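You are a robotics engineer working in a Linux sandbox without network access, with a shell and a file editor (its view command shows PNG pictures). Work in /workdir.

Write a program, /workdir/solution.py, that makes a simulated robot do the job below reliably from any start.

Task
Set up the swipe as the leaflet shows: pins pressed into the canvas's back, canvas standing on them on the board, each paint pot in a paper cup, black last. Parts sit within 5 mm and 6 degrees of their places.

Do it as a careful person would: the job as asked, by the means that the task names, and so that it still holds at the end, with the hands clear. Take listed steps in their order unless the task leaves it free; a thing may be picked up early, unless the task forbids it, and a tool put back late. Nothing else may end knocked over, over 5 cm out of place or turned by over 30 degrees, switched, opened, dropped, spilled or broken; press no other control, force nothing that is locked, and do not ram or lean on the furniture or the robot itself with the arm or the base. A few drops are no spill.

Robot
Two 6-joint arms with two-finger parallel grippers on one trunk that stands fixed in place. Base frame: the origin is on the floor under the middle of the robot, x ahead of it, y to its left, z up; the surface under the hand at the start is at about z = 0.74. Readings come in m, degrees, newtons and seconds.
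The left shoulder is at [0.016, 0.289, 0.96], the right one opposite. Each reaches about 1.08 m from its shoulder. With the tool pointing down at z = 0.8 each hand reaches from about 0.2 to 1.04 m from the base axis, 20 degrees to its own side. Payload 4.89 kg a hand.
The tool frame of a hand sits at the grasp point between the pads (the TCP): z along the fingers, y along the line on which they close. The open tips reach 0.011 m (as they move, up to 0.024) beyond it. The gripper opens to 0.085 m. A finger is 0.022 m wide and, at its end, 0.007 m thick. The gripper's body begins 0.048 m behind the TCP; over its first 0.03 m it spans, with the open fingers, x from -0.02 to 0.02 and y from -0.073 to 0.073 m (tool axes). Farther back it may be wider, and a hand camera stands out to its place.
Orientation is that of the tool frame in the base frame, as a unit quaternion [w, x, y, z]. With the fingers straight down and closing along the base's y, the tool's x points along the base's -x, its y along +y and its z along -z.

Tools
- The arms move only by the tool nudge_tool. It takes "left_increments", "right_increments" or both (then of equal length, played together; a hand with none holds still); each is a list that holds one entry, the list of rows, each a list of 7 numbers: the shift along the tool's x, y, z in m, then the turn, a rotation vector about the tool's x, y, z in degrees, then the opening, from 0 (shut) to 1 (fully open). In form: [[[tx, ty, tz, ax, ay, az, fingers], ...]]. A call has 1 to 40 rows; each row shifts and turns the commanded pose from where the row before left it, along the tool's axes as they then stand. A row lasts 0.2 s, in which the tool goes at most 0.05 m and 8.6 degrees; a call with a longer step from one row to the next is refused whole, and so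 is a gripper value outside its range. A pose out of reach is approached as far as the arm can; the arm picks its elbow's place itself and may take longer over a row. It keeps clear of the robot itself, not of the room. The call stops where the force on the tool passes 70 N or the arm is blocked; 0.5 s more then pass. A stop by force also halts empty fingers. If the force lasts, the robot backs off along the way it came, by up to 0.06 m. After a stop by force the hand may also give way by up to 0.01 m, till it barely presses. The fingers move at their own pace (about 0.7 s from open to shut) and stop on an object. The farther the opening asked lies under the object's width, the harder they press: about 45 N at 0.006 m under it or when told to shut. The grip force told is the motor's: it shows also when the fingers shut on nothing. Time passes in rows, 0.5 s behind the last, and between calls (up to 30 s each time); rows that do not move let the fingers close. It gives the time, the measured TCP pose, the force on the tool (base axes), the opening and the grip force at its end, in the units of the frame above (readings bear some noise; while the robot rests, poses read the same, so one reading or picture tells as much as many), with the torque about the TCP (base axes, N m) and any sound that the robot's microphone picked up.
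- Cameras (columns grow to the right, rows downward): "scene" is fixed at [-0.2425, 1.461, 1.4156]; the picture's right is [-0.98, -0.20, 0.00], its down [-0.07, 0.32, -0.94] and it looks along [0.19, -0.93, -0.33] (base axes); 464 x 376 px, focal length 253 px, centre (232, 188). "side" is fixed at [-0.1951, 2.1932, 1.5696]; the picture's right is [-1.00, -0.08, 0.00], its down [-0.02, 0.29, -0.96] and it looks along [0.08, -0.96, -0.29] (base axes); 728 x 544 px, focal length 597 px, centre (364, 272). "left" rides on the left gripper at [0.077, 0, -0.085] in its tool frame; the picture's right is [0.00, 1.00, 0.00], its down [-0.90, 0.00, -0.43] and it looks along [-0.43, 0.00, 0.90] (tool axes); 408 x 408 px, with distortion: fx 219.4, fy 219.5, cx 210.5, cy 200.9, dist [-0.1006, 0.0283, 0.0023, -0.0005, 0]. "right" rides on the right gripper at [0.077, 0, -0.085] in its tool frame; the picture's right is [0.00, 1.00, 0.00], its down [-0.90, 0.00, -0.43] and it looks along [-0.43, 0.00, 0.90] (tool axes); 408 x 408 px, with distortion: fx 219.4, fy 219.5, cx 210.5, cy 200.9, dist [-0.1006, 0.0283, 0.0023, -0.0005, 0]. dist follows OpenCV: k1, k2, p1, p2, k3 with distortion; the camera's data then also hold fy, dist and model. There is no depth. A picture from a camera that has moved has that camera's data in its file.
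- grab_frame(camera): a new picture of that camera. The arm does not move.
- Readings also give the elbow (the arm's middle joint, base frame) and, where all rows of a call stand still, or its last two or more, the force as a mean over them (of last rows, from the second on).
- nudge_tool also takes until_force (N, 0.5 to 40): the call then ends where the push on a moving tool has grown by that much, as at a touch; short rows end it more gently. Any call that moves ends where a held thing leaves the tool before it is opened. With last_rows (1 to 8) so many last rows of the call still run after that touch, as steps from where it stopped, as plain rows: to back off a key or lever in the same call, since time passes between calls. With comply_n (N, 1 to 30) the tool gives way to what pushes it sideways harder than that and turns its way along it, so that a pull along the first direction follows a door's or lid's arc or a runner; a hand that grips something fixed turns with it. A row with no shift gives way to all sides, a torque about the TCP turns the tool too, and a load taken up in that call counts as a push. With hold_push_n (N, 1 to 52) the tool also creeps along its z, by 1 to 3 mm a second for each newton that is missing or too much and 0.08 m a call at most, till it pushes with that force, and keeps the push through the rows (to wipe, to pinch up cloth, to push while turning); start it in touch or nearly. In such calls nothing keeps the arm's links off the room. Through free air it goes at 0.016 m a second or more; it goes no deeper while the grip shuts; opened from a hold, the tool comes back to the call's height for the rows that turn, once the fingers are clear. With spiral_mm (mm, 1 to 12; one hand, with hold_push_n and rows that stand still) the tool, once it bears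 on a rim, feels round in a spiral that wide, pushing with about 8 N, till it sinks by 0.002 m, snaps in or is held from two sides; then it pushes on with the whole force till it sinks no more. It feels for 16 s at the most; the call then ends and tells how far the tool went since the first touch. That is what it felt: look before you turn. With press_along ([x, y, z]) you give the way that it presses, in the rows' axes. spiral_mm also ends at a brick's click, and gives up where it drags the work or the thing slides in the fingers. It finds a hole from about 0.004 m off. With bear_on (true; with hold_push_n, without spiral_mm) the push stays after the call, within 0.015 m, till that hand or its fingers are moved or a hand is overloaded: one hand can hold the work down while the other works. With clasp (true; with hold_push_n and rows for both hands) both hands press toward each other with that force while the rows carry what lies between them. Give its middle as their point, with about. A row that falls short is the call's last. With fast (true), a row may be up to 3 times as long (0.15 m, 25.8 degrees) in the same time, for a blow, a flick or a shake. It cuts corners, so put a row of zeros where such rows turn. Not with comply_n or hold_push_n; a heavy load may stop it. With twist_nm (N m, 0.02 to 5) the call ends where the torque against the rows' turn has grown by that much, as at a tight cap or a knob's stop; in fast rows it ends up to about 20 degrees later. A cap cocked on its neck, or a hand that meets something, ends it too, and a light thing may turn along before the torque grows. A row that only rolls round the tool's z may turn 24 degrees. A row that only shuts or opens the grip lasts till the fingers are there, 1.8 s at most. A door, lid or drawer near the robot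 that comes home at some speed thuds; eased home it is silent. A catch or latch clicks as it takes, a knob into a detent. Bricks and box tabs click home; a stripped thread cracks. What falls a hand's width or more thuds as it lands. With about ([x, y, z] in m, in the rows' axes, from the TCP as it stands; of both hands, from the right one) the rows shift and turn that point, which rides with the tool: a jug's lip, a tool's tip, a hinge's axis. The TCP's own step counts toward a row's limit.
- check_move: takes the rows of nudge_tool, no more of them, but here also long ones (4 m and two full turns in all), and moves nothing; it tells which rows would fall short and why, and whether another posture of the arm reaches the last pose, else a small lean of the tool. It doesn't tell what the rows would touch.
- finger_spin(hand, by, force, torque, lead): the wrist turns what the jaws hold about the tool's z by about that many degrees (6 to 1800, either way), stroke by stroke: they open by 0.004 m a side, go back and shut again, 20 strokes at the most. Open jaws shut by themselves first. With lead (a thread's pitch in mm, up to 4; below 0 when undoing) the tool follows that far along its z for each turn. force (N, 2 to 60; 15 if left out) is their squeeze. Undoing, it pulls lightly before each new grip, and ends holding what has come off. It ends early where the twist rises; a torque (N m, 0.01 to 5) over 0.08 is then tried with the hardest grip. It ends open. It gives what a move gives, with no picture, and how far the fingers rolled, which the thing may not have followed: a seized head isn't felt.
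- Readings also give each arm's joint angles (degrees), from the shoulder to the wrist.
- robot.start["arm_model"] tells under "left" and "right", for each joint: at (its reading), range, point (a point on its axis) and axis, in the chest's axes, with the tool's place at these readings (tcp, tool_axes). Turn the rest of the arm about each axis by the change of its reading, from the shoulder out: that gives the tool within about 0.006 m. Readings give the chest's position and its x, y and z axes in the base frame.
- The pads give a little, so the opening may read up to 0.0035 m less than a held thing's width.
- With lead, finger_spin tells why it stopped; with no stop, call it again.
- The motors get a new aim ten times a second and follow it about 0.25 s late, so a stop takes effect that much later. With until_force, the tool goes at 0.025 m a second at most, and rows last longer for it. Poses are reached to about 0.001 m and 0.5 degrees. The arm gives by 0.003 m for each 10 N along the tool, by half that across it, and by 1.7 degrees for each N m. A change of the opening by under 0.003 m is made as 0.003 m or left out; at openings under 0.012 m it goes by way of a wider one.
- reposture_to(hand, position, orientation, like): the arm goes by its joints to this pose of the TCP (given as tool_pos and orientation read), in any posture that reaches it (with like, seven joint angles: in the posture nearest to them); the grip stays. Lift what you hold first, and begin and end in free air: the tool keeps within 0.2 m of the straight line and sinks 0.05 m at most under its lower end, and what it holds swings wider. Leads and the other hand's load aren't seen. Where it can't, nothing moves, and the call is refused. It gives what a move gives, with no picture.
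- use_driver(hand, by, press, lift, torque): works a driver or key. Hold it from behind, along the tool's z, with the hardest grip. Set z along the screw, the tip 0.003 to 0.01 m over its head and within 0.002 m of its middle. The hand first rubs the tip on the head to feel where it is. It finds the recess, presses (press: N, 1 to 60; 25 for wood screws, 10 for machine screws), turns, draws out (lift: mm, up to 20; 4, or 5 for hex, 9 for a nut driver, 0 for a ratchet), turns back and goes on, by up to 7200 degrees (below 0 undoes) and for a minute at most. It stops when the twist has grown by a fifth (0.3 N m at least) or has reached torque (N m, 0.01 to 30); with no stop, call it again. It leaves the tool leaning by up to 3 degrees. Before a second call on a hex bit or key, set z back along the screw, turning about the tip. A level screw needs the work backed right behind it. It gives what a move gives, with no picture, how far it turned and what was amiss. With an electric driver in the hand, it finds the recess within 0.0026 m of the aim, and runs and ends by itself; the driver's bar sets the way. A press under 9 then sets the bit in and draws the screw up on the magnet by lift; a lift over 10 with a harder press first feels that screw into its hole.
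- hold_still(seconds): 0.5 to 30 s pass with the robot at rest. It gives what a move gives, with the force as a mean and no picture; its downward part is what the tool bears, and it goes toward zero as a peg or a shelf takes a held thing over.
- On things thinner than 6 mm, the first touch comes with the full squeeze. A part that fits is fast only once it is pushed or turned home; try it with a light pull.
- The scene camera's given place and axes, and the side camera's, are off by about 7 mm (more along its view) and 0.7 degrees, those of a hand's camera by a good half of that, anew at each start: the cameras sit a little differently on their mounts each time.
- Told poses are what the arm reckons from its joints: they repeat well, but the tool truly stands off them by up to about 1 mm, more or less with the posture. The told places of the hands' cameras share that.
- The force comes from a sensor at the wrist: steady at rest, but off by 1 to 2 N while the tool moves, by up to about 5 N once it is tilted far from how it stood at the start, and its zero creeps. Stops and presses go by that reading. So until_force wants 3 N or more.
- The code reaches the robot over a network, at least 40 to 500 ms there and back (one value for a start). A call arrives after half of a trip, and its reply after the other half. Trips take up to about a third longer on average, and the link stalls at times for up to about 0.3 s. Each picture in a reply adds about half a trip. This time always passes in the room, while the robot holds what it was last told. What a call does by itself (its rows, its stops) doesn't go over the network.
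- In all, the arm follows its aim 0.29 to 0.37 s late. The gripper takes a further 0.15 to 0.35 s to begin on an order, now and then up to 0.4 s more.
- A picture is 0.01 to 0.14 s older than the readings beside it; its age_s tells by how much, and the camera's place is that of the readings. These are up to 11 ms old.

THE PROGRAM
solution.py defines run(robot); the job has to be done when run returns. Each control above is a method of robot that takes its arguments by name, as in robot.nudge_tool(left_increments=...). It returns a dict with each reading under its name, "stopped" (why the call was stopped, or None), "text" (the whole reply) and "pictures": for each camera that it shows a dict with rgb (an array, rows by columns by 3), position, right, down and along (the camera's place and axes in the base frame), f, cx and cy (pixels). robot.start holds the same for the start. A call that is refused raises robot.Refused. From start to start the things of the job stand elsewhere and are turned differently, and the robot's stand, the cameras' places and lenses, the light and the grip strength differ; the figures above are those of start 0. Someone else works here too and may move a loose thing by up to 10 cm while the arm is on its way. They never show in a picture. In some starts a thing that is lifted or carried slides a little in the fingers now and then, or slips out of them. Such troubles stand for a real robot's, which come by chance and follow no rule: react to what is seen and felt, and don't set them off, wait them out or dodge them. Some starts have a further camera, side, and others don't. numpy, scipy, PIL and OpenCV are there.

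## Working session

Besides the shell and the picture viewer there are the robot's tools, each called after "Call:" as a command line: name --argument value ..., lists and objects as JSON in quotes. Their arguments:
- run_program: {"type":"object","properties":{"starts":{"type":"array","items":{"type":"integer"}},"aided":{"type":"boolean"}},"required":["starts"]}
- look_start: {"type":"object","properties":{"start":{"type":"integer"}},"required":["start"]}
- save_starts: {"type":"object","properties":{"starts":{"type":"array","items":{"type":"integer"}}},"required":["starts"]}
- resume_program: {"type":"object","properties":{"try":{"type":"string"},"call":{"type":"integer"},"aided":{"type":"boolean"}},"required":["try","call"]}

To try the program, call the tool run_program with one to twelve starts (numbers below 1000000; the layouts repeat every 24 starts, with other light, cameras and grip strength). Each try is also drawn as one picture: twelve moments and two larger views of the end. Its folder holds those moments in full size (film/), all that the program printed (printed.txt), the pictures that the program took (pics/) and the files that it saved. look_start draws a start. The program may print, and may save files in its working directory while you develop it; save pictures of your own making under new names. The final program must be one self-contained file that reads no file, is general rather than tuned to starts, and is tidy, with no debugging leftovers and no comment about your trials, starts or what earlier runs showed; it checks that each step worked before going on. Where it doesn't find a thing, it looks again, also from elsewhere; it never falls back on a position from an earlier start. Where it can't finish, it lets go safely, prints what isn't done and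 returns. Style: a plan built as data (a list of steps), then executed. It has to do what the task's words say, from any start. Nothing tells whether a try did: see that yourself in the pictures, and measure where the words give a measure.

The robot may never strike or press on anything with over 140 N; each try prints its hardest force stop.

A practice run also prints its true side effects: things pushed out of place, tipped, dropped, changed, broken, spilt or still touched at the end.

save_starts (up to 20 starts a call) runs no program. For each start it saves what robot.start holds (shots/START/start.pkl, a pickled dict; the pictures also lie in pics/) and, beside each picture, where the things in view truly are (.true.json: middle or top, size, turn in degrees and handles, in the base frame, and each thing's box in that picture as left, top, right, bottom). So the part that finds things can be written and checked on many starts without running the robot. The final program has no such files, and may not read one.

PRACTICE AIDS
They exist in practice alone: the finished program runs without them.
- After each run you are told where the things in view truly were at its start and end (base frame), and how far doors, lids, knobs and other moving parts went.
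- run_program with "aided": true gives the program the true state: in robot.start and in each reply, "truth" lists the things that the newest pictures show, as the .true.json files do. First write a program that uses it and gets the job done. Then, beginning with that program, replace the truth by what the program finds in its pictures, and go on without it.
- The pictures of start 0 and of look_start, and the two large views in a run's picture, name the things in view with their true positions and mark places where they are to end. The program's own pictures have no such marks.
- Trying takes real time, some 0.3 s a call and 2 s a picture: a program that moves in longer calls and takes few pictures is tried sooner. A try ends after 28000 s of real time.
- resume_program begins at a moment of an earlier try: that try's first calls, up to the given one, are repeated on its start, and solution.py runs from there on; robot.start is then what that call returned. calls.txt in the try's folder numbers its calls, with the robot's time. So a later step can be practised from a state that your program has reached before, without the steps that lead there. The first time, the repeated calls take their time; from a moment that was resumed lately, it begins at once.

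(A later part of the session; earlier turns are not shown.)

```bash
cd /workdir && cat src/d_things.py
```

```text
# ---------------------------------------------------------------- finding things in a picture

BOARD_MARKS = np.vstack([HOLES, WELLS])
BOARD_HEIGHTS = np.array([SPOT_FLOOR] * len(HOLES) + [WELL_EDGE] * len(WELLS))


def board_points(frame):
    return np.column_stack([placed(frame, BOARD_MARKS), BOARD_HEIGHTS])


def see_board(view, around, reach, filled=()):
    """The board's frame and its spots and wells in view, by their numbers, or None; filled gives the wells that hold cups."""
    spots = find_marks(view, "spot", SPOT_FLOOR, around, reach, 0.4, 8)
    wells = find_marks(view, "well", WELL_EDGE, around, reach, 0.4, 8)
    tops = np.array([[*thing.at, 0] for thing in filled]).reshape(-1, 4)
    for pairs, _ in match_frames(BOARD_MARKS, [spots] * len(HOLES) + [np.vstack([wells, tops])] * len(WELLS), 0.004)[:4]:
        fits = {k: (fit_spot if k < len(HOLES) else fit_well)(view, point) if point[3] else point[:3] for k, point in pairs.items()}
        fits = {k: point for k, point in fits.items() if point is not None}
        if len(fits) >= 5:
            frame = fit_frame(BOARD_MARKS[list(fits)], list(fits.values()))
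            if min(fits) < len(HOLES) or abs(wrap(frame[2] + 90)) < 90:
                return frame, fits
    return None


def tune_mount(sightings, frame):
    """The camera mount's error and the board's frame that explain several sightings of the board, and what is left, in pixels."""
    seen = [(view, list(marks), view.pixels(np.array(list(marks.values())))) for view, marks in sightings]
    likely = np.array([0.005] * 3 + [0.5] * 3)

    def errors(state):
        points = board_points(state[6:])
        misses = [(view.pixels(points[numbers], state[:6]) - pixels).ravel() for view, numbers, pixels in seen]
        return np.concatenate([*misses, 0.2 * state[:6] / likely])

    fit = least_squares(errors, np.concatenate([np.zeros(6), frame]), x_scale=[*likely, 0.005, 0.005, 0.5], loss="soft_l1", f_scale=0.3)
    return fit.x[:6], fit.x[6:], float(np.percentile(np.abs(fit.fun), 85))


HUES = {"green": 170, "teal": 191, "violet": 245, "magenta": 307}


@dataclass(eq=False)
class Thing:
    """A pin, cup or pot: the middle of its top, and its axis from there to its needle or foot."""
    kind: str
    at: np.ndarray
    axis: np.ndarray
    colour: str = ""
    score: float = 1.0

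    @property
    def upright(self):
        return self.axis[2] < -0.9

    @property
    def middle(self):
        return self.at + self.axis * OUTLINES[self.kind][-1, 0] / 2

    def rings(self):
        s, r = OUTLINES[self.kind].T[..., None, None]
        return self.at + (spokes(16) * r + UP * s) @ turn_onto(UP, self.axis).T

    def refit(self, view, spread, slack, squash=np.eye(3)):
        """This thing moved onto the edges that a picture shows; its score is the share of them that was found."""
        image, shape = ("red", 1) if self.kind == "pin" else ("tone", 0)
        at, axes, share = fit_outline(view, lambda *pose: round_edges(OUTLINES[self.kind], *pose),
                                      self.at, squash @ turn_onto(UP, self.axis), spread, slack, image, shape)
        return Thing(self.kind, at, unit(axes[:, 2]), self.colour, share)


def centred(kind, middle, axis, colour=""):
    return Thing(kind, middle - axis * OUTLINES[kind][-1, 0] / 2, axis, colour)


def stances(kind):
    """How a thing can rest on a level top: the height of its middle and its axis."""
    (height, slope), length = LYING[kind], OUTLINES[kind][-1, 0]
    return [(length / 2, UP), (length / 2, -UP)] + [(height, axis) for axis in heading(np.arange(0, 360, 15), slope)]


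def see_held(view, thing, station):
    """A thing as the camera of the hand that holds it shows it; it may have slid, or swung about the station where it is held."""
    axes, grip = view.tool_axes, thing.at + thing.axis * station
    squash = np.eye(3) - np.outer(axes[:, 1], axes[:, 1]) * (1 - view.gap / CUP_WIDE) * (thing.kind == "cup")
    best = thing.refit(view, leeway([0.0007, 0.0005, 0.001], [0.3, 0.3, 0.3] if thing.kind == "cup" else [1, 1, 1], axes), 0.004, squash)
    note("   tight", (best.at - thing.at) @ axes * 1000, turn_of(turn_onto(thing.axis, best.axis)) @ axes, round(best.score, 2))
    if best.score < 0.75:
        swings = [turn_by(axes[:, 1] * turn) @ thing.axis for turn in (0, -12, 12, -25, 25)] + [unit(axes[:, 1] * axes[2, 1] - UP)]
        guesses = [Thing(thing.kind, grip - axis * station - UP * slide, axis, thing.colour) for axis in swings for slide in (0, 0.006)]
        other = max((guess.refit(view, leeway([0.003, 0.0005, 0.003], [1, 8, 1], axes), 0.006, squash) for guess in guesses),
                    key=lambda fit: fit.score)
        note("   loose", (other.at - thing.at) @ axes * 1000, turn_of(turn_onto(thing.axis, other.axis)) @ axes, round(other.score, 2))
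        if other.score > max(0.7, best.score + 0.15):
            return other
    return best


def pin_blue(view):
    red, green, blue = np.moveaxis(view.tone, -1, 0)
    return ((blue - red > 0.65) & (blue - green > 0.35) & (green - red > 0.1)).astype(np.uint8)


def overlap(view, mask, thing):
    """How well a thing's silhouette and a mask agree around it, from 0 to 1."""
    rings = view.pixels(thing.rings())
    low, high = rings.min((0, 1)), rings.max((0, 1))
    zoom, corner = 48 / (high - low).max(), (low + high) / 2 - 0.75 * (high - low).max()
    drawn = np.zeros((72, 72), np.uint8)
    for pair in zip(rings, rings[1:]):
        hull = cv2.convexHull(np.round((np.vstack(pair) - corner) * zoom * 16).astype(np.int32))
        cv2.fillConvexPoly(drawn, hull, 1, shift=4)
    seen = cv2.warpAffine(mask.astype(np.float32), np.column_stack([np.eye(2), -corner]) * zoom, drawn.shape)
    return float(np.minimum(seen, drawn).sum() / np.maximum(seen, drawn).sum())


def see_pins(view, ground):
    """Each pin in a picture, read in two ways: as a loose one and as one seated in the canvas; ground gives the height under a point."""
    count, labels, stats, centres = cv2.connectedComponentsWithStats(cv2.morphologyEx(pin_blue(view), cv2.MORPH_CLOSE, np.ones((3, 3))))
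    readings = []
    for k in range(1, count):
        rough = view.on_plane(centres[k], TABLE + 0.012)
        if view.grain(rough) > 0.004 or not 2e-4 < stats[k, cv2.CC_STAT_AREA] * view.grain(rough) ** 2 < 2.5e-3:
            continue
        mask, floor = labels == k, ground(view.on_plane(centres[k], CANVAS_BACK + 0.012))
        seated = centred("pin", view.on_plane(centres[k], CANVAS_BACK + PIN_BODY / 2), -UP)
        guesses = [centred("pin", view.on_plane(centres[k], z + height), axis)
                   for z in {TABLE, floor} for height, axis in stances("pin") if axis[2] > 0]
        guesses = sorted(guesses, key=lambda pin: -overlap(view, mask, pin))
        opposite = next((pin for pin in guesses if pin.axis @ guesses[0].axis < -0.7), guesses[0])
        fits = [pin.refit(view, leeway([0.004, 0.004, 0], [0, 0, 15]), 0.004) for pin in (seated, *guesses[:2], opposite)]
        for pin in fits:
            pin.score = (0.4 * pin.score + 0.6 * overlap(view, mask, pin)) * (view.shows(pin.rings()).mean() > 0.8)
        readings.append((max(fits[1:], key=lambda pin: pin.score), fits[0]))
    return readings


def fit_box(view, half, at, axes, spread, slack):
    return fit_outline(view, lambda *pose: box_edges(half, *pose), at, axes, spread, slack)


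def fit_slab(view, half, frame, top, slack):
    """A level box's frame, moved onto the edges that a picture shows, and the share of them that was found."""
    spread = leeway([slack / 2, slack / 2, 0], [0, 0, 300 * slack])
    at, axes, share = fit_box(view, half, at_height(frame, top - half[2]), rot("z", frame[2]), spread, slack)
    return np.array([*at[:2], bearing(axes[:, 0])]), share


def see_hole(view, around, reach):
    """The middle of the canvas's hole near a point, or None."""
    marks = find_marks(view, "hole", CANVAS_BACK, around, reach, 0.25, 1)
    return fit_hole(view, marks[0]) if len(marks) else None


def see_canvas(view, pins, around, reach):
    """The frame of the canvas that lies on its face, from its holes and the pins that may be seated in it, or None."""
    holes = [fit_hole(view, mark) for mark in find_marks(view, "hole", CANVAS_BACK, around, reach, 0.35, 30)]
    corners = np.array([hole for hole in holes if hole is not None] + [pin.at for pin in pins]).reshape(-1, 3)
    for pairs, frame in match_frames(HOLES, [corners] * len(HOLES), 0.002)[:30]:
        outlined, share = fit_slab(view, CANVAS_BOX, frame, CANVAS_BACK, 0.003)
        if apart(outlined, frame) < 0.003 and share + 0.15 * len(pairs) > 1.0:
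            return frame if len(pairs) > 2 else outlined
    return None


def see_slab(view, image, half, top, around, reach):
    """The frame of a level box that stands out in an image, or None."""
    frame, score = find_slab(view, image, half[:2], top, around, reach, 0.25)
    frame, share = fit_slab(view, half, frame, top, 0.01)
    note("   slab", image, frame, round(score, 2), round(share, 2))
    return frame if score > 0.3 and share > 0.55 else None


def paint_colour(view, paint, white):
    """The name of the colour at some points beside those of a lid's white ring, or None if it is no paint's."""
    paint, white = view.sample("rgb", paint).reshape(-1, 3), np.median(view.sample("rgb", white), 0)
    shade = np.median(paint[np.argsort(paint.min(1))[:len(paint) // 2]], 0) / np.maximum(white, 1)
    hue, strength, value = cv2.cvtColor(shade.astype(np.float32).reshape(1, 1, 3), cv2.COLOR_RGB2HSV).ravel()
    if value < 0.3:
        return "black" if white[0] + 8 < 1.45 * (white[2] + 8) else None
    name = min(HUES, key=lambda name: abs(wrap(hue - HUES[name])))
    return name if strength > 0.45 and abs(wrap(hue - HUES[name])) < 20 else None


def see_pots(view, z, around, reach):
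    """The upright pots whose lids lie in the plane z."""
    pots = []
    for mark in find_marks(view, "lid", z, around, reach, 0.6, 16):
        ring = fit_ring(view, "pale", mark, LID_DISC - 0.001, 1)
        if ring and ring[2] > 0.6 and 0.7 < ring[1] / LID_DISC < 1.08:
            disc, near, far = view.sample("pale", ring[0] + spokes(24) * np.array([0.012, 0.0235, 0.0265])[:, None, None])
            colour = paint_colour(view, ring[0] + spokes(16) * np.array([0.005, 0.01, 0.015])[:, None, None], ring[0] + spokes(24) * 0.025)
            if colour and np.median(far - disc) > 0.6 * np.median(near - disc) > 0.1:
                body = Thing("pot", ring[0], -UP).refit(view, leeway([0.001, 0.001, 0], [0, 0, 0]), 0.002)
                pots.append(Thing("pot", ring[0], -UP, colour, mark[3] * ring[2] * (0.5 + 0.5 * body.score)))
    return [pot for pot in pots if pot.score > 0.45]


def see_cups(view, z, around, reach):
    """The upright, empty cups whose rims lie in the plane z."""
    cups = []
    for mark in find_marks(view, "rim", z, around, reach, 0.2, 20):
        ring = fit_ring(view, "light", mark, CUP_RIM, 0, 0.003)
        if ring and ring[2] > 0.6 and abs(ring[1] - CUP_RIM) < 0.0015:
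            inside, rim = (np.median(view.sample("tone", ring[0] + spokes(16) * radius), 0) for radius in (0.012, ring[1]))
            body = Thing("cup", ring[0], -UP).refit(view, leeway([0.001, 0.001, 0], [0, 0, 0]), 0.002)
            if np.ptp(inside - rim) < 0.4 and np.mean(rim - inside) < 1.9:
                cups.append(Thing("cup", ring[0], -UP, score=ring[2] * body.score))
    return [cup for cup in cups if cup.score > 0.5]


def edge_field(view, known):
    """The directions of a picture's edges, but for those of known things, as complex numbers of the doubled angle."""
    tone = cv2.GaussianBlur(view.tone, (0, 0), 1.0)
    slope = np.gradient(tone, axis=1) + 1j * np.gradient(tone, axis=0)
    field = (slope ** 2).sum(-1) / ((np.abs(slope) ** 2).sum(-1) + 0.02 ** 2)
    covered = np.zeros(field.shape, np.uint8)
    for thing in known:
        cv2.fillConvexPoly(covered, cv2.convexHull(np.round(view.pixels(thing.rings())).reshape(-1, 2).astype(np.int32)), 1)
    return gaussian_filter(field * (cv2.dilate(covered, np.ones((5, 5))) == 0), 1.0)


def match_silhouette(view, field, thing, reach):
    """How well a thing's silhouette can be slid onto edges within a reach, and the thing there."""
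    points, normals = round_edges(OUTLINES[thing.kind], thing.at, turn_onto(UP, thing.axis), view.eye)
    pixels, span = view.pixels(points) @ [1, 1j], int(reach / view.grain(thing.at))
    along = view.pixels(points + 0.001 * np.cross(normals, unit(points - view.eye))) @ [1, 1j] - pixels
    shifts = lattice(*[np.arange(-span, span + 1, 2)] * 2)
    probes = np.round(pixels + shifts @ [[1], [1j]])
    seen = field[np.clip(probes.imag, 0, len(field) - 1).astype(int), np.clip(probes.real, 0, field.shape[1] - 1).astype(int)]
    scores = -(seen @ (np.conj(along) / along)).real / len(along)
    middle = view.on_plane(view.pixels(thing.middle) + shifts[scores.argmax()], thing.middle[2])
    return scores.max(), centred(thing.kind, middle, thing.axis)


def see_fallen(view, kind, ground, known, around, reach):
    """The cups or pots, other than known things, that rest in any stance on the table or on a flat thing."""
    field, guesses, steps = edge_field(view, known), [], np.arange(-reach, reach + 0.01, 0.05)
    for tile in at_height(lattice(steps, steps) + around[:2], TABLE + 0.025):
        if apart(tile, around) < reach + 0.02 and view.shows(tile):
            for z, (height, axis) in itertools.product({ground(tile + 0.025 * way) for way in spokes(4)}, stances(kind)):
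                score, thing = match_silhouette(view, field, centred(kind, at_height(tile, z + height), axis), 0.028)
                if score > 0.25 and ground(thing.middle) == z:
                    guesses.append((score, thing))
    fits, things = [], []
    for score, guess in sorted(guesses, key=lambda guess: -guess[0]):
        if len(fits) < 20 and sum(apart(guess.middle, fit.middle) < 0.025 for fit in fits) < 6:
            fits.append(guess.refit(view, leeway([0.003, 0.003, 0.001], [2, 2, 8]), 0.005))
            fits[-1].score = 0.6 * fits[-1].score + 0.6 * match_silhouette(view, field, fits[-1], 0)[0]
            note("     fallen?", kind, round(score, 2), fits[-1].middle, fits[-1].axis, round(fits[-1].score, 2))
    for thing in sorted(fits, key=lambda fit: -fit.score):
        if thing.score > 0.7 and all(apart(thing.middle, other.middle) > 0.035 for other in things) and view.shows(thing.rings()).mean() > 0.9:
            things.append(thing)
    return things
```

```bash
cd /workdir && cat src/e_scene.py src/f_planner.py
```

```text
# ---------------------------------------------------------------- what is known of the table

def clearance(points, prisms):
    """Distances of points from the nearest prism; a prism is x, y, yaw, two half sizes, a rounding and its top."""
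    x, y = points[..., 0, None] - prisms[:, 0], points[..., 1, None] - prisms[:, 1]
    cos, sin = heading(prisms[:, 2]).T[:2]
    along, across = np.abs(x * cos + y * sin) - prisms[:, 3], np.abs(y * cos - x * sin) - prisms[:, 4]
    beside = np.hypot(np.maximum(along, 0), np.maximum(across, 0)) + np.minimum(np.maximum(along, across), 0) - prisms[:, 5]
    above = points[..., 2, None] - prisms[:, 6]
    return np.where(np.minimum(beside, above) > 0, np.hypot(beside, above), np.maximum(beside, above)).min(-1, initial=1.0)


def slab(frame, centre, half, top):
    return [*placed(frame, centre), frame[2], *half, 0.0, top]


class Scene:
    """The frames of the board, the block and the canvas (lying on its face, or standing on its pins), and the small things.

    A hole or a well is "empty", holds a "pin", a "cup" or a "pot" in a cup, or is "unknown" till it has been seen."""

    def __init__(self):
        self.board = self.block = self.lying = self.standing = None
        self.holes, self.wells = ["unknown"] * len(HOLES), ["unknown"] * len(WELLS)
        self.loose = []

    def home(self, kind, k):
        """A pin, cup or pot as it is to sit in its place number k."""
        frame, pattern = (self.lying, HOLES) if kind == "pin" else (self.board, WELLS)
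        return Thing(kind, at_height(placed(frame, pattern[k]), SEATED[kind]), -UP)

    def prisms(self, skip=None):
        rows, things = [], [thing for thing in self.loose if thing is not skip]
        if self.board is not None:
            rows += [slab(self.board, [0, 0.045], [0.175, 0.1035], BOARD_TOP), slab(self.board, WELLS[2], [0.175, 0.035], RACK_TOP)]
            things += [self.home("cup" if state == "cup" else "pot", k) for k, state in enumerate(self.wells) if state != "empty"]
        if self.block is not None:
            rows.append(slab(self.block, [0, 0], BLOCK_BOX[:2], BLOCK_TOP))
        if self.standing is not None:
            rows.append(slab(self.standing, [0, 0], CANVAS_HALF, CANVAS_FACE))
        if self.lying is not None:
            for way in np.vstack([np.eye(2), -np.eye(2)]):
                bar = np.where(way, CANVAS_BAR / 2, CANVAS_HALF)
                rows.append(slab(self.lying, way * (CANVAS_HALF - bar), bar, CANVAS_BACK))
            things += [self.home("pin", k) for k, state in enumerate(self.holes) if state != "empty"]
        for thing in things:
            length, radius = OUTLINES[thing.kind].max(0)
            top = max(thing.at[2], thing.at[2] + length * thing.axis[2]) + radius * np.hypot(*thing.axis[:2])
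            rows.append([*thing.middle[:2], bearing(thing.axis), np.hypot(*thing.axis[:2]) * length / 2, 0, radius, top])
        return np.array(rows).reshape(-1, 7)

    def ground(self, point):
        """The height of the table, or of the flat thing on it, at a point."""
        return max([TABLE] + [prism[6] for prism in self.prisms() if not prism[5] and clearance(at_height(point, TABLE), prism[None]) < 0])

    def stock(self, kind, colour=""):
        return [thing for thing in self.loose if (thing.kind, thing.colour) == (kind, colour)]

    def wanted(self, kind):
        """How many loose things of a kind (and colour) there can still be."""
        return {"pin": len(HOLES) - self.holes.count("pin"), "cup": self.wells.count("empty") + self.wells.count("unknown"), "pot": 1}[kind]

    def in_sight(self, view, thing):
        """Whether a picture ought to show a thing plainly."""
        ray = thing.at + unit(view.eye - thing.at) * np.linspace(0.01, 0.15, 15)[:, None]
        return view.grain(thing.at) < 0.0022 and view.shows(thing.rings()).all() and clearance(ray, self.prisms(thing)).min() > 0.01

    def merge(self, view, kind, found):
        """Takes in what a picture shows of one kind; when there are then more than there can be, the doubtful ones go."""
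        for thing in [thing for thing in self.loose if thing.kind == kind]:
            if any(apart(thing.middle, new.middle) < 1.4 * OUTLINES[kind][0, 1] for new in found):
                self.loose.remove(thing)
            elif self.in_sight(view, thing):
                thing.score -= 0.5
        self.loose += found
        for colour in {thing.colour for thing in self.loose if thing.kind == kind}:
            for thing in sorted(self.stock(kind, colour), key=lambda thing: -thing.score)[self.wanted(kind):]:
                if thing.score < 0.45:
                    self.loose.remove(thing)

    def note_canvas_and_pins(self, view, around, reach):
        """Takes in the loose pins, and the canvas if it is seen lying on its face; gives those pins and whether it is."""
        readings = see_pins(view, self.ground)
        frame = see_canvas(view, [seated for _, seated in readings if seated.score > 0.65], around, reach) if reach else None
        if frame is not None:
            last = 0 if self.lying is None else self.lying[2]
            self.lying, self.standing = np.array([*frame[:2], last + wrap(frame[2] - last, 180)]), None
        for k, hole in enumerate([] if self.lying is None else at_height(placed(self.lying, HOLES), CANVAS_BACK)):
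            there = [reading for reading in readings if reading[1].score > 0.6 and apart(reading[1].at, hole) < 0.004]
            readings = [reading for reading in readings if reading not in there]
            if frame is not None and (there or see_hole(view, hole, 0.003) is not None):
                self.holes[k] = "pin" if there else "empty"
        pins = [pin for pin, _ in readings if pin.score > 0.62 and np.linalg.norm(pin.at[:2]) < 1.25]
        self.merge(view, "pin", pins)
        return pins, frame is not None

    def note_block(self, view, around, reach):
        if self.block is not None:
            if not view.shows(at_height(placed(self.block, CORNERS * BLOCK_BOX[:2]), BLOCK_TOP)).all():
                return
            frame, share = fit_slab(view, BLOCK_BOX, self.block, BLOCK_TOP, 0.004)
            if share > 0.55:
                self.block = frame
                return
        frame = see_slab(view, "warm", BLOCK_BOX, BLOCK_TOP, around, reach)
        if frame is not None and (self.block is not None or self.ground(frame) == TABLE):
            self.block = frame

    def note_rack(self, view):
        """Takes in what the wells hold; gives the numbers of those that the picture shows plainly."""
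        wells, states = placed(self.board, WELLS), {}
        for state, points in (("empty", find_marks(view, "well", WELL_EDGE, wells[2], 0.16, 0.55)),
                              ("cup", [cup.at for cup in see_cups(view, SEATED["cup"], wells[2], 0.16)]),
                              ("pot", [pot.at for pot in see_pots(view, SEATED["pot"], wells[2], 0.16)])):
            states.update({int(apart(wells, point).argmin()): state for point in points if apart(wells, point).min() < 0.0045})
            note("   rack", state, [(int(apart(wells, point).argmin()), round(1000 * apart(wells, point).min(), 1)) for point in points])
        for k, state in states.items():
            self.wells[k] = state
        return list(states)

    def note_cups_and_pots(self, view, around, reach):
        """Takes in the cups and pots on the table, and gives them."""
        others = [at_height(well, z) for well in placed(self.board, WELLS) for z in (WELL_EDGE, SEATED["cup"], SEATED["pot"])]
        found = []
        for kind, see, high in (("pot", see_pots, POT_HIGH), ("cup", see_cups, CUP_HIGH)):
            taken = view.pixels(others + [pot.at for pot in found])
            things = [thing for thing in see(view, TABLE + high, around, reach)
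                      if self.ground(thing.at) == TABLE and apart(taken, view.pixels(thing.at)).min() * view.grain(thing.at) > 0.01]
            self.merge(view, kind, things)
            found += things
        return found

    def confirm_board(self, view):
        """Whether a picture shows the board where it is thought to be; its frame is brought up to date."""
        points, marks = board_points(self.board), {}
        for k, (point, state) in enumerate(zip(points, ["spot"] * len(HOLES) + self.wells)):
            if state in ("cup", "pot"):
                top = at_height(point, SEATED[state])
                ring = fit_ring(view, "pale", top, LID_DISC, 1) if state == "pot" else fit_ring(view, "light", top, CUP_RIM, 0, 0.003)
                if ring and ring[2] > 0.6 and apart(ring[0], top) < 0.0035:
                    marks[k] = point
            else:
                mark = (fit_spot if state == "spot" else fit_well)(view, point)
                if mark is not None and apart(mark, point) < 0.003:
                    marks[k] = mark
        if len(marks) > 1:
            self.board = fit_frame(BOARD_MARKS[[*marks] * 2 + [*range(len(points))]], [*marks.values()] * 2 + [*points])
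        note("   board marks", list(marks), self.board)
        return len(marks) > 1

# ---------------------------------------------------------------- choosing grasps

@dataclass
class Style:
    """A way to hold a thing: where along its axis, how deep the tips go, the gaps (open, asked, expected) and the yaws off square."""
    station: float
    depth: float
    opening: float
    closing: float
    width: float
    skews: tuple = (0,)
    cost: float = 0.0


STYLES = {
    "pin": [Style(0.003, 0.0088, 0.038, 0.012, 0.0195),
            Style(0.003, 0.0088, 0.027, 0.012, 0.0195, cost=1.0)],
    "cup": [Style(0.001, 0.019, 0.07, 0.048, 0.048), Style(0.001, 0.019, 0.062, 0.048, 0.048, cost=1.0)],
    "pot": [Style(0.004, 0.013, 0.074, 0.05, 0.057), Style(0.004, 0.013, 0.066, 0.05, 0.057, cost=1.0)],
}
# Ways to take a pin that is out of reach or hemmed in, good only for laying it down elsewhere.
PIN_RESCUES = [Style(0.015, 0.009, 0.05, 0.012, 0.024, (-40, -20, 20, 40), 2.0),
               Style(0.0155, -0.0045, 0.042, 0.024, 0.031, (65, 78, 90, 102, 115), 3.0)]
LEANS = np.arange(-55.0, 56, 5)
PRESSING_LEANS = (-55.0, -50.0)


@dataclass
class Grasp:
    hand: Hand
    style: Style
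    at: np.ndarray
    axes: np.ndarray
    cost: float


def pose_costs(prisms, hand, places, axes, gap, rise):
    """How awkward tool poses are, by the room that the joints and the fingers have; endless where there is none."""
    room = np.minimum(ease(hand.side, places, axes), ease(hand.side, places + UP * rise, axes))
    costs, able = np.full(len(places), np.inf), room > 1
    if able.any():
        points = places[able, None] + hand_points(gap) @ axes[able].transpose(0, 2, 1)
        near = prisms[apart(prisms, places[0]) < 0.3 + prisms[:, 3]]
        low = points[..., 2] < near[:, 6].max(initial=TABLE) + 0.03
        free = np.full(low.shape, 0.03)
        free[low] = np.minimum(clearance(points[low], near), 0.03)
        free = np.where(points[..., 2].min(1) > TABLE + 0.0008, free.min(1), 0)
        costs[able] = np.where(free > 0.001, 0.01 / np.maximum(free, 0.001) + 10 / room[able], np.inf)
    return costs


def grip_place(thing, style, axes):
    """Where the TCP belongs for tool axes, so that the pads meet the thing at the style's station and depth."""
    sine, cosine = -axes[..., 2, 0], -axes[..., 2, 2]
    x = 0.0063 * sine
    z = tip_reach(style.width) - (style.depth - (0.011 - np.abs(x)) * np.abs(sine)) / cosine
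    return thing.at + thing.axis * style.station - axes[..., 0] * x[..., None] - axes[..., 2] * z[..., None]


def grasps(scene, hands, thing, styles, leans=LEANS):
    """For each hand, style and lean the best grasp of a thing, the least awkward first."""
    found, prisms = [], scene.prisms(thing)
    for hand, style, lean in itertools.product(hands, styles, leans):
        if abs(thing.axis[2]) > 0.9:
            turns = [np.arange(0.0, 360, 10)]
        else:
            turns = [bearing(thing.axis) + half + np.array(style.skews) for half in (0, 180)]
        for yaws in turns:
            axes = facing(yaws, lean)
            places = grip_place(thing, style, axes)
            costs = pose_costs(prisms, hand, places, axes, style.opening, RISES[thing.kind]) + style.cost + (lean / 40) ** 2
            costs += 1.5 * (thing.at[1] * MIRROR[hand.side][1] < -0.1)
            best = costs.argmin()
            if np.isfinite(costs[best]):
                found.append(Grasp(hand, style, places[best], axes[best], costs[best]))
    return sorted(found, key=lambda grasp: grasp.cost)


def placings(scene, grasp, thing, goal):
    """The tool poses, all round, that bring a thing held in this grasp to a goal, with their costs and the thing's axes there."""
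    axis = goal.axis
    if not goal.upright:
        along = thing.axis if abs(thing.axis[2]) < 0.9 else thing.axis[2] * grasp.axes[:, 2]
        axis = heading(bearing(along) + 180 * (thing.axis[2] > 0.9), np.degrees(np.arcsin(goal.axis[2])))
    turns = rot("z", np.arange(0.0, 360, 10)) @ turn_onto(thing.axis, axis)
    places, axes = goal.middle + turns @ (grasp.at - thing.middle), turns @ grasp.axes
    gap = max(grasp.style.width, 2 * OUTLINES[thing.kind][0, 1]) + 0.01
    return places, axes, pose_costs(scene.prisms(thing), grasp.hand, places, axes, gap, RISES[thing.kind]), turns @ thing.axis


def direct_grasp(scene, hands, thing, goal):
    """The best grasp that takes a thing to its goal in one go, or None; its cost includes that of the placing."""
    best = None
    for grasp in grasps(scene, hands, thing, STYLES[thing.kind], PRESSING_LEANS if thing.kind == "pin" else LEANS):
        if best and grasp.cost >= best.cost:
            break
        if thing.kind != "pin" or grasp.axes[:, 2] @ thing.axis > 0.6:
            grasp.cost += placings(scene, grasp, thing, goal)[2].min()
            if grasp.cost < (best.cost if best else np.inf):
                best = grasp
    return best


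def free_spots(scene, thing, toward):
    """Free places on the table around the board, the handiest first."""
    spots = at_height(placed(scene.board, lattice(np.arange(-0.48, 0.49, 0.03), np.arange(-0.11, 0.2, 0.03))), TABLE)
    crowding = np.maximum(0.08 - clearance(spots, scene.prisms(thing)), 0)
    return spots[np.argsort(apart(spots, thing.at) + apart(spots, toward) + 10 * crowding)][:75:3]


def resting(thing, spot, axis=None):
    """A thing as it is to rest on the table: a cup or pot upright; a pin, or what is upside down, on its side and along axis."""
    if thing.kind != "pin" and thing.axis[2] < 0.7:
        return Thing(thing.kind, spot + UP * OUTLINES[thing.kind][-1, 0], -UP, thing.colour)
    height, slope = LYING[thing.kind]
    lying = centred(thing.kind, spot + UP * height, heading(0, slope) if axis is None else axis, thing.colour)
    lying.score = float(axis is not None)
    return lying


def way_station(scene, hands, thing, goal):
    """Cost, grasp of a thing and a free place to leave it in, from which it goes to its goal in one go; or None."""
    options = grasps(scene, hands, thing, STYLES[thing.kind] + (PIN_RESCUES if thing.kind == "pin" else []))
    others = copy.copy(scene)
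    others.loose = [other for other in scene.loose if other is not thing]
    plans = []
    for grasp, spot in itertools.product(options[:8], free_spots(scene, thing, goal.at)):
        _, _, costs, ways = placings(scene, grasp, thing, resting(thing, spot))
        able = np.flatnonzero(np.isfinite(costs))
        for k in able[np.argsort(costs[able])[:1]] if resting(thing, spot).upright else able[::3]:
            left = resting(thing, spot, ways[k])
            onward = direct_grasp(others, hands, left, goal)
            if onward:
                plans.append((grasp.cost + costs[k] + onward.cost, grasp, left))
        if len(plans) >= 3:
            break
    return min(plans, key=lambda plan: plan[0], default=None)
```

```bash
cd /workdir && sed -n 1,330p src/g_steps.py
```

```text
# ---------------------------------------------------------------- the work

RESTS = {"left": np.array([0.5, 0.55, 1.05]), "right": np.array([0.5, -0.55, 1.05])}
# Where the cameras search: points of the table, with the hand's yaw and lean.
VANTAGES = [(0.78, 0.15, 0, 6), (0.8, 0.38, 0, 6), (0.98, 0.3, 0, 20), (0.98, 0.0, 0, 20), (0.72, 0.3, 0, -6), (0.72, 0.0, 0, -6),
            (0.85, 0.5, -60, 10), (0.85, 0.2, 60, 10), (0.85, 0.2, -70, 10)]
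TUNING_VIEWS = [(0.3, 0, 0), (0.3, 85, -5), (0.3, -85, -5), (0.28, 0, 28)]
HOVER = 0.04
HANDOVER = np.array([0.745, 0.0, TABLE + 0.125])
TURNOVER = np.array([0.7, 0.0, TABLE + 0.25])
CANVAS_TILT, CANVAS_BITE = 6.0, 0.02


class Job:
    def __init__(self, robot):
        self.left, self.right = self.hands = Hand(robot, "left"), Hand(robot, "right")
        self.scene = Scene()
        self.tuned = []
        self.holder = self.held = self.style = None
        self.lost = []
        self.canvas_grip = {}
        self.canvas_placed = self.reviewed = False

    # ------------------------------------------------------------ getting about

    def rest(self, hand):
        if np.linalg.norm(hand.at - RESTS[hand.side]) > 0.02:
            hand.travel(RESTS[hand.side], facing(0), OVERHEAD)

    def use(self, hand):
        """Gives a hand the table to itself."""
        self.rest(self.right if hand is self.left else self.left)
        return hand

    def hand_near(self, point):
        """The hand to look at a point with: the one that is out already, unless the point lies far on the other side."""
        out = max(self.hands, key=lambda hand: np.linalg.norm(hand.at - RESTS[hand.side]))
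        other = self.right if out is self.left else self.left
        return self.use(self.holder or (out if point[1] * MIRROR[out.side][1] > -0.2 else other))

    def move_over(self, hand, at, axes):
        """Travels to a pose, just high enough to pass over all that stands near the way."""
        prisms = self.scene.prisms()
        way = at_height(np.linspace(hand.at, at, 12), TABLE)
        tops = [prism[6] for prism in prisms if clearance(way, prism[None]).min() < 0.16]
        upright = self.held is not None and self.held.kind != "pin" and self.in_hand().upright
        hand.travel(at, axes, max([TABLE + 0.02, *tops]) + 0.018, upright)

    def overlook(self, hand, target, distance, yaw=0.0, lean=0.0):
        if not len(hand.load):
            hand.opening = FULL_GAP
        return hand.peer(at_height(target, TABLE), distance, yaw, lean)

    def search(self, hand, take_in, found):
        """Looks where something was lost, then over a hand's side of the table from one place after the other, till all is found."""
        side = MIRROR[hand.side][1]
        while self.lost:
            around = self.lost.pop()
            for distance, yaw in ((0.34, 0), (0.42, 50 * side)):
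                if not found():
                    take_in(self.overlook(self.hand_near(around), around, distance, yaw, 4), around)
        for x, y, yaw, lean in VANTAGES:
            if not found():
                around = np.array([x, self.scene.board[1] / 2 + side * (y + 0.1 * (side < 0))])
                take_in(self.overlook(self.use(hand), around, 0.42, side * yaw, lean), around)

    def take_in_left(self, view, around):
        self.scene.note_canvas_and_pins(view, around, 0.36)
        self.scene.note_block(view, around, 0.25)

    def take_in_right(self, view, around):
        self.scene.note_cups_and_pots(view, around, 0.36)

    def inspect(self, thing):
        """A thing as a near look shows it, with its neighbours brought up to date."""
        hand, scene = self.hand_near(thing.at), self.scene
        for yaw, lean in ((0, 4), (-50 * MIRROR[hand.side][1], 0)):
            view = self.overlook(hand, thing.at, 0.22 + thing.at[2] - TABLE, yaw, lean)
            if thing.kind == "pin":
                found = scene.note_canvas_and_pins(view, thing.at, 0)[0]
                scene.note_block(view, thing.at, 0.2)
            else:
                found = scene.note_cups_and_pots(view, thing.at, 0.16)
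            alike = [new for new in found if (new.kind, new.colour) == (thing.kind, thing.colour) and apart(new.at, thing.at) < 0.12]
            if alike:
                break
        if thing in scene.loose:
            scene.loose.remove(thing)
        new = min(alike, key=lambda new: apart(new.middle, thing.middle), default=None)
        if new is None or apart(new.middle, thing.middle) > 0.03:
            raise Trouble(f"the {thing.kind} is no longer where it was")
        return new

    # ------------------------------------------------------------ getting ready

    def tune_camera(self, hand):
        """Finds the board, and from several views of it how the hand's camera sits on its mount."""
        scene = self.scene
        self.use(hand)
        for y in (0.0, 0.3, -0.3):
            if scene.board is None:
                seen = see_board(self.overlook(hand, [0.82, y], 0.45, 0, 6), [0.82, y], 0.4)
                scene.board = seen and seen[0]
        if scene.board is None:
            raise Trouble("the board is not found")
        sightings = []
        for distance, yaw, lean in TUNING_VIEWS:
            middle = placed(scene.board, [0, 0.04])
            view = self.overlook(hand, middle, distance, yaw, lean)
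            seen = see_board(view, middle, 0.24)
            if seen:
                scene.board = seen[0]
                sightings.append((view, seen[1]))
        if len(sightings) < 3:
            scene.board = None
            raise Trouble("the board was seen too seldom")
        mount, frame, error = tune_mount(sightings, scene.board)
        note("   mount", hand.side, mount, frame, error)
        if error > 0.6:
            raise Trouble("the views of the board disagree")
        hand.mount[:], scene.board = mount, frame
        scene.note_rack(sightings[0][0])
        self.tuned.append(hand)

    def find_board(self, hand):
        """Looks for the board again; what is on it goes along."""
        scene = self.scene
        for yaw, lean in ((0, 6), (40, 15), (-40, 15)):
            middle = placed(scene.board, [0, 0.07])
            view = self.overlook(hand, middle, 0.4, yaw, lean)
            if scene.confirm_board(view):
                return
            filled = see_pots(view, SEATED["pot"], middle, 0.3) + see_cups(view, SEATED["cup"], middle, 0.3)
            seen = see_board(view, middle, 0.3, filled)
            if seen:
                scene.board = seen[0]
                if scene.standing is not None:
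                    scene.standing = scene.board.copy()
                return
        raise Trouble("the board is not found")

    # ------------------------------------------------------------ small things

    def in_hand(self):
        """The held thing in the base frame."""
        at, axes = self.holder.measured()
        return Thing(self.held.kind, at + axes @ self.held.at, axes @ self.held.axis, self.held.colour, self.held.score)

    def hold(self, thing):
        at, axes = self.holder.measured()
        self.held = Thing(thing.kind, (thing.at - at) @ axes, thing.axis @ axes, thing.colour, thing.score)
        self.holder.load = self.held.rings().reshape(-1, 3)

    def gripping(self):
        """Whether the fingers' readings speak for a thing between them; a cup is too soft to tell."""
        hand, style = self.holder, self.style
        return self.held.kind == "cup" or hand.gap > min(style.closing + 0.001, style.width - 0.004) and hand.squeeze > 5

    def forget_held(self):
        self.holder.load = np.zeros((0, 3))
        self.holder = self.held = None

    def check_hold(self):
        """Sees how the held thing sits in the fingers now, and gives the picture."""
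        hand, thing = self.holder, self.in_hand()
        view = hand.look()
        seen = see_held(view, thing, self.style.station) if self.gripping() else None
        truth_note(view, thing, seen)
        if seen is None or thing.kind == "cup" and seen.score < 0.8 and hand.squeeze < 0.3:
            self.forget_held()
            self.lost.append(thing.middle)
            raise Trouble(f"the {thing.kind} has slipped out")
        if seen.score > 0.55:
            self.hold(seen)
        return view

    def carry(self, at, axes):
        """Takes the held thing to a pose of the tool, and gives the picture from there."""
        for _ in range(3):
            try:
                self.move_over(self.holder, at, axes)
                return self.check_hold()
            except Slip:
                self.check_hold()
        raise Trouble(f"the {self.held.kind} doesn't stay in the fingers")

    def pick(self, thing, grasp):
        hand, style = self.use(grasp.hand), grasp.style
        hand.opening = style.opening
        self.move_over(hand, grasp.at + UP * HOVER, grasp.axes)
        exact = thing.refit(hand.look(), leeway([0.002, 0.002, 0], [0, 0, 5]), 0.004)
        note("   hover", thing.kind, (exact.at - thing.at) * 1000, angle_between(exact.axis, thing.axis), round(exact.score, 2))
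        if exact.score < 0.5:
            raise Trouble(f"the {thing.kind} is no longer where it was")
        turn = turn_onto(thing.axis, exact.axis)
        hand.arrive(exact.at + turn @ (grasp.at - thing.at) + UP * HOVER, turn @ grasp.axes, 0.001)
        if hand.feel(-UP * HOVER, 5) and hand.measured()[0][2] > grasp.at[2] + 0.0015:
            raise Trouble(f"the fingers met something on their way to the {thing.kind}")
        hand.fingers(style.closing)
        if style.skews != (0,):
            across = hand.axes[:, 1] * np.sign(hand.axes[:, 1] @ exact.axis)
            axis = across if 90 in style.skews else unit(exact.axis - across * (across @ exact.axis))
            exact = centred(thing.kind, exact.middle, axis)
        self.holder, self.style = hand, style
        self.hold(exact)
        if not self.gripping():
            self.forget_held()
            hand.fingers(style.opening)
            raise Trouble(f"the fingers missed the {thing.kind}")
        self.scene.loose.remove(thing)

    def placing(self, goal):
        """The tool pose that brings the held thing to a goal."""
        hand = self.holder
        places, axes, costs, ways = placings(self.scene, Grasp(hand, self.style, *hand.measured(), 0), self.in_hand(), goal)
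        costs += np.abs(wrap(np.arange(len(costs)) * 10.0)) / (50 if apart(hand.at, goal.at) < 0.06 else 400)
        if not goal.upright and goal.score:
            costs += 5 * np.maximum(1 - ways @ goal.axis, 0) ** 0.5
        if not np.isfinite(costs.min()):
            raise Trouble(f"there is no room to put the {goal.kind} down")
        return places[costs.argmin()], axes[costs.argmin()]

    def let_go(self):
        """Opens the fingers and lifts them clear."""
        hand = self.holder
        hand.fingers(max(hand.gap, 2 * OUTLINES[self.held.kind][0, 1]) + 0.011)
        self.forget_held()
        hand.shift(UP * HOVER, 0.012)

    def lay_down(self, goal):
        """Leaves the held thing on the table."""
        hand = self.holder
        at, axes = self.placing(goal)
        self.carry(at + UP * 0.025, axes)
        at, axes = self.placing(goal)
        hand.arrive(at + UP * 0.02, axes, 0.002)
        hand.feel(UP * (at[2] - hand.measured()[0][2] - (0.002 if goal.kind == "cup" else 0.008)), 4, 0.003)
        self.scene.loose.append(self.in_hand())
        self.let_go()
        return self.scene.loose[-1]

    def fetch(self, stock, goal):
        """Picks one of some things up so that it can go to a goal, moving it to a better place first if it has to."""
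        if not stock:
            raise Trouble(f"no {goal.kind} for it is found")
        thing = min(stock, key=lambda thing: getattr(direct_grasp(self.scene, self.hands, thing, goal), "cost", 20) - 5 * thing.score)
        for _ in range(4):
            thing = self.inspect(thing)
            grasp = direct_grasp(self.scene, self.hands, thing, goal)
            station = way_station(self.scene, self.hands, thing, goal) if grasp is None or grasp.cost > 9 else None
            note("   plan", thing.kind, thing.colour, thing.at, thing.axis, round(thing.score, 2))
            note("     ", grasp and (grasp.hand.side, grasp.style.opening, round(grasp.cost, 1), round(angle_between(grasp.axes[:, 2], -UP))),
                 station and (round(station[0], 1), station[1].hand.side, station[1].style.skews, station[2].at))
            if grasp and not (station and station[0] < grasp.cost):
                return self.pick(thing, grasp)
            if not station:
                thing.score -= 3
                raise Trouble(f"there is no way to take the {thing.kind}")
            self.pick(thing, station[1])
            thing = self.lay_down(station[2])
        raise Trouble(f"the {thing.kind} doesn't come to lie right")

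    # ------------------------------------------------------------ pins

    def look_at_holes(self, hand=None):
        """Looks at the canvas that lies on its face till it is plain what its holes hold."""
        scene = self.scene
        if scene.lying is None:
            return
        hand, found = hand or self.hand_near(scene.lying), False
        for distance, yaw, lean in ((0.32, -75, 0), (0.4, 0, 4), (0.4, 70, 0), (0.5, -50, 0)):
            view = self.overlook(hand, scene.lying, distance, yaw, lean)
            if scene.note_canvas_and_pins(view, scene.lying, 0.3)[1]:
                scene.note_block(view, scene.lying, 0.25)
                found = True
                note("   holes", scene.lying, scene.holes, [(pin.at[:2], round(pin.score, 2)) for pin in scene.loose])
                if "unknown" not in scene.holes:
                    return
        if not found:
            scene.lying = None
            raise Trouble("the canvas is no longer where it was")

    def press_pin(self):
        scene = self.scene
        self.search(self.left, self.take_in_left, lambda: scene.lying is not None and len(scene.stock("pin")) >= scene.holes.count("empty"))
        if scene.lying is None:
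            raise Trouble("the canvas is not found")
        if "unknown" in scene.holes:
            return
        k = max((k for k, state in enumerate(scene.holes) if state == "empty"), key=lambda k: apart(scene.home("pin", k).at, SHOULDER))
        self.fetch(scene.stock("pin"), scene.home("pin", k))
        hand = self.holder
        for _ in range(3):
            at, axes = self.aim_pin(k)
            hand.arrive(at + UP * 0.003, axes)
            snapped = hand.press_in(26)
            depth = at[2] - hand.at[2]
            note("   pressed", snapped, (hand.at - at) * 1000, hand.reply["time_s"], hand.reply["stopped"])
            if snapped or depth > PIN_LENGTH - PIN_BODY and apart(hand.at, at) < 0.006:
                scene.holes[k] = "unknown"
                return self.let_go()
            hand.shift(UP * (max(depth, 0) + 0.012), 0.005)
        raise Trouble("the pin doesn't go in")

    def aim_pin(self, k):
        """Gives the tool's pose in which the held pin's needle is at the mouth of a hole."""
        scene = self.scene
        for _ in range(4):
            goal = scene.home("pin", k)
            at, axes = self.placing(goal)
            view = self.carry(at + UP * (PIN_LENGTH - PIN_BODY + 0.012), axes)
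            pin, hole = self.in_hand(), see_hole(view, goal.at, 0.008)
            note("   hole", hole, goal.at)
            if hole is None:
                self.look_at_holes(self.holder)
                if scene.holes[k] != "empty":
                    raise Trouble("the hole isn't free")
            elif angle_between(pin.axis, -UP) < 4:
                return view.tool_at + hole - (pin.at + pin.axis * PIN_LENGTH), view.tool_axes
        raise Trouble("the pin can't be aimed at its hole")

    # ------------------------------------------------------------ canvas

    def hold_canvas(self, hand, at, axes):
        """Notes where the canvas is in a hand; its z points out of its back."""
        tool_at, tool_axes = hand.measured()
        self.canvas_grip[hand] = (at - tool_at) @ tool_axes, tool_axes.T @ axes
        corners = np.vstack([lattice(*[[-1, 1]] * 3) * CANVAS_BOX, at_height(HOLES, CANVAS_BOX[2] + PIN_BODY)])
        hand.load = self.canvas_grip[hand][0] + corners @ self.canvas_grip[hand][1].T
```

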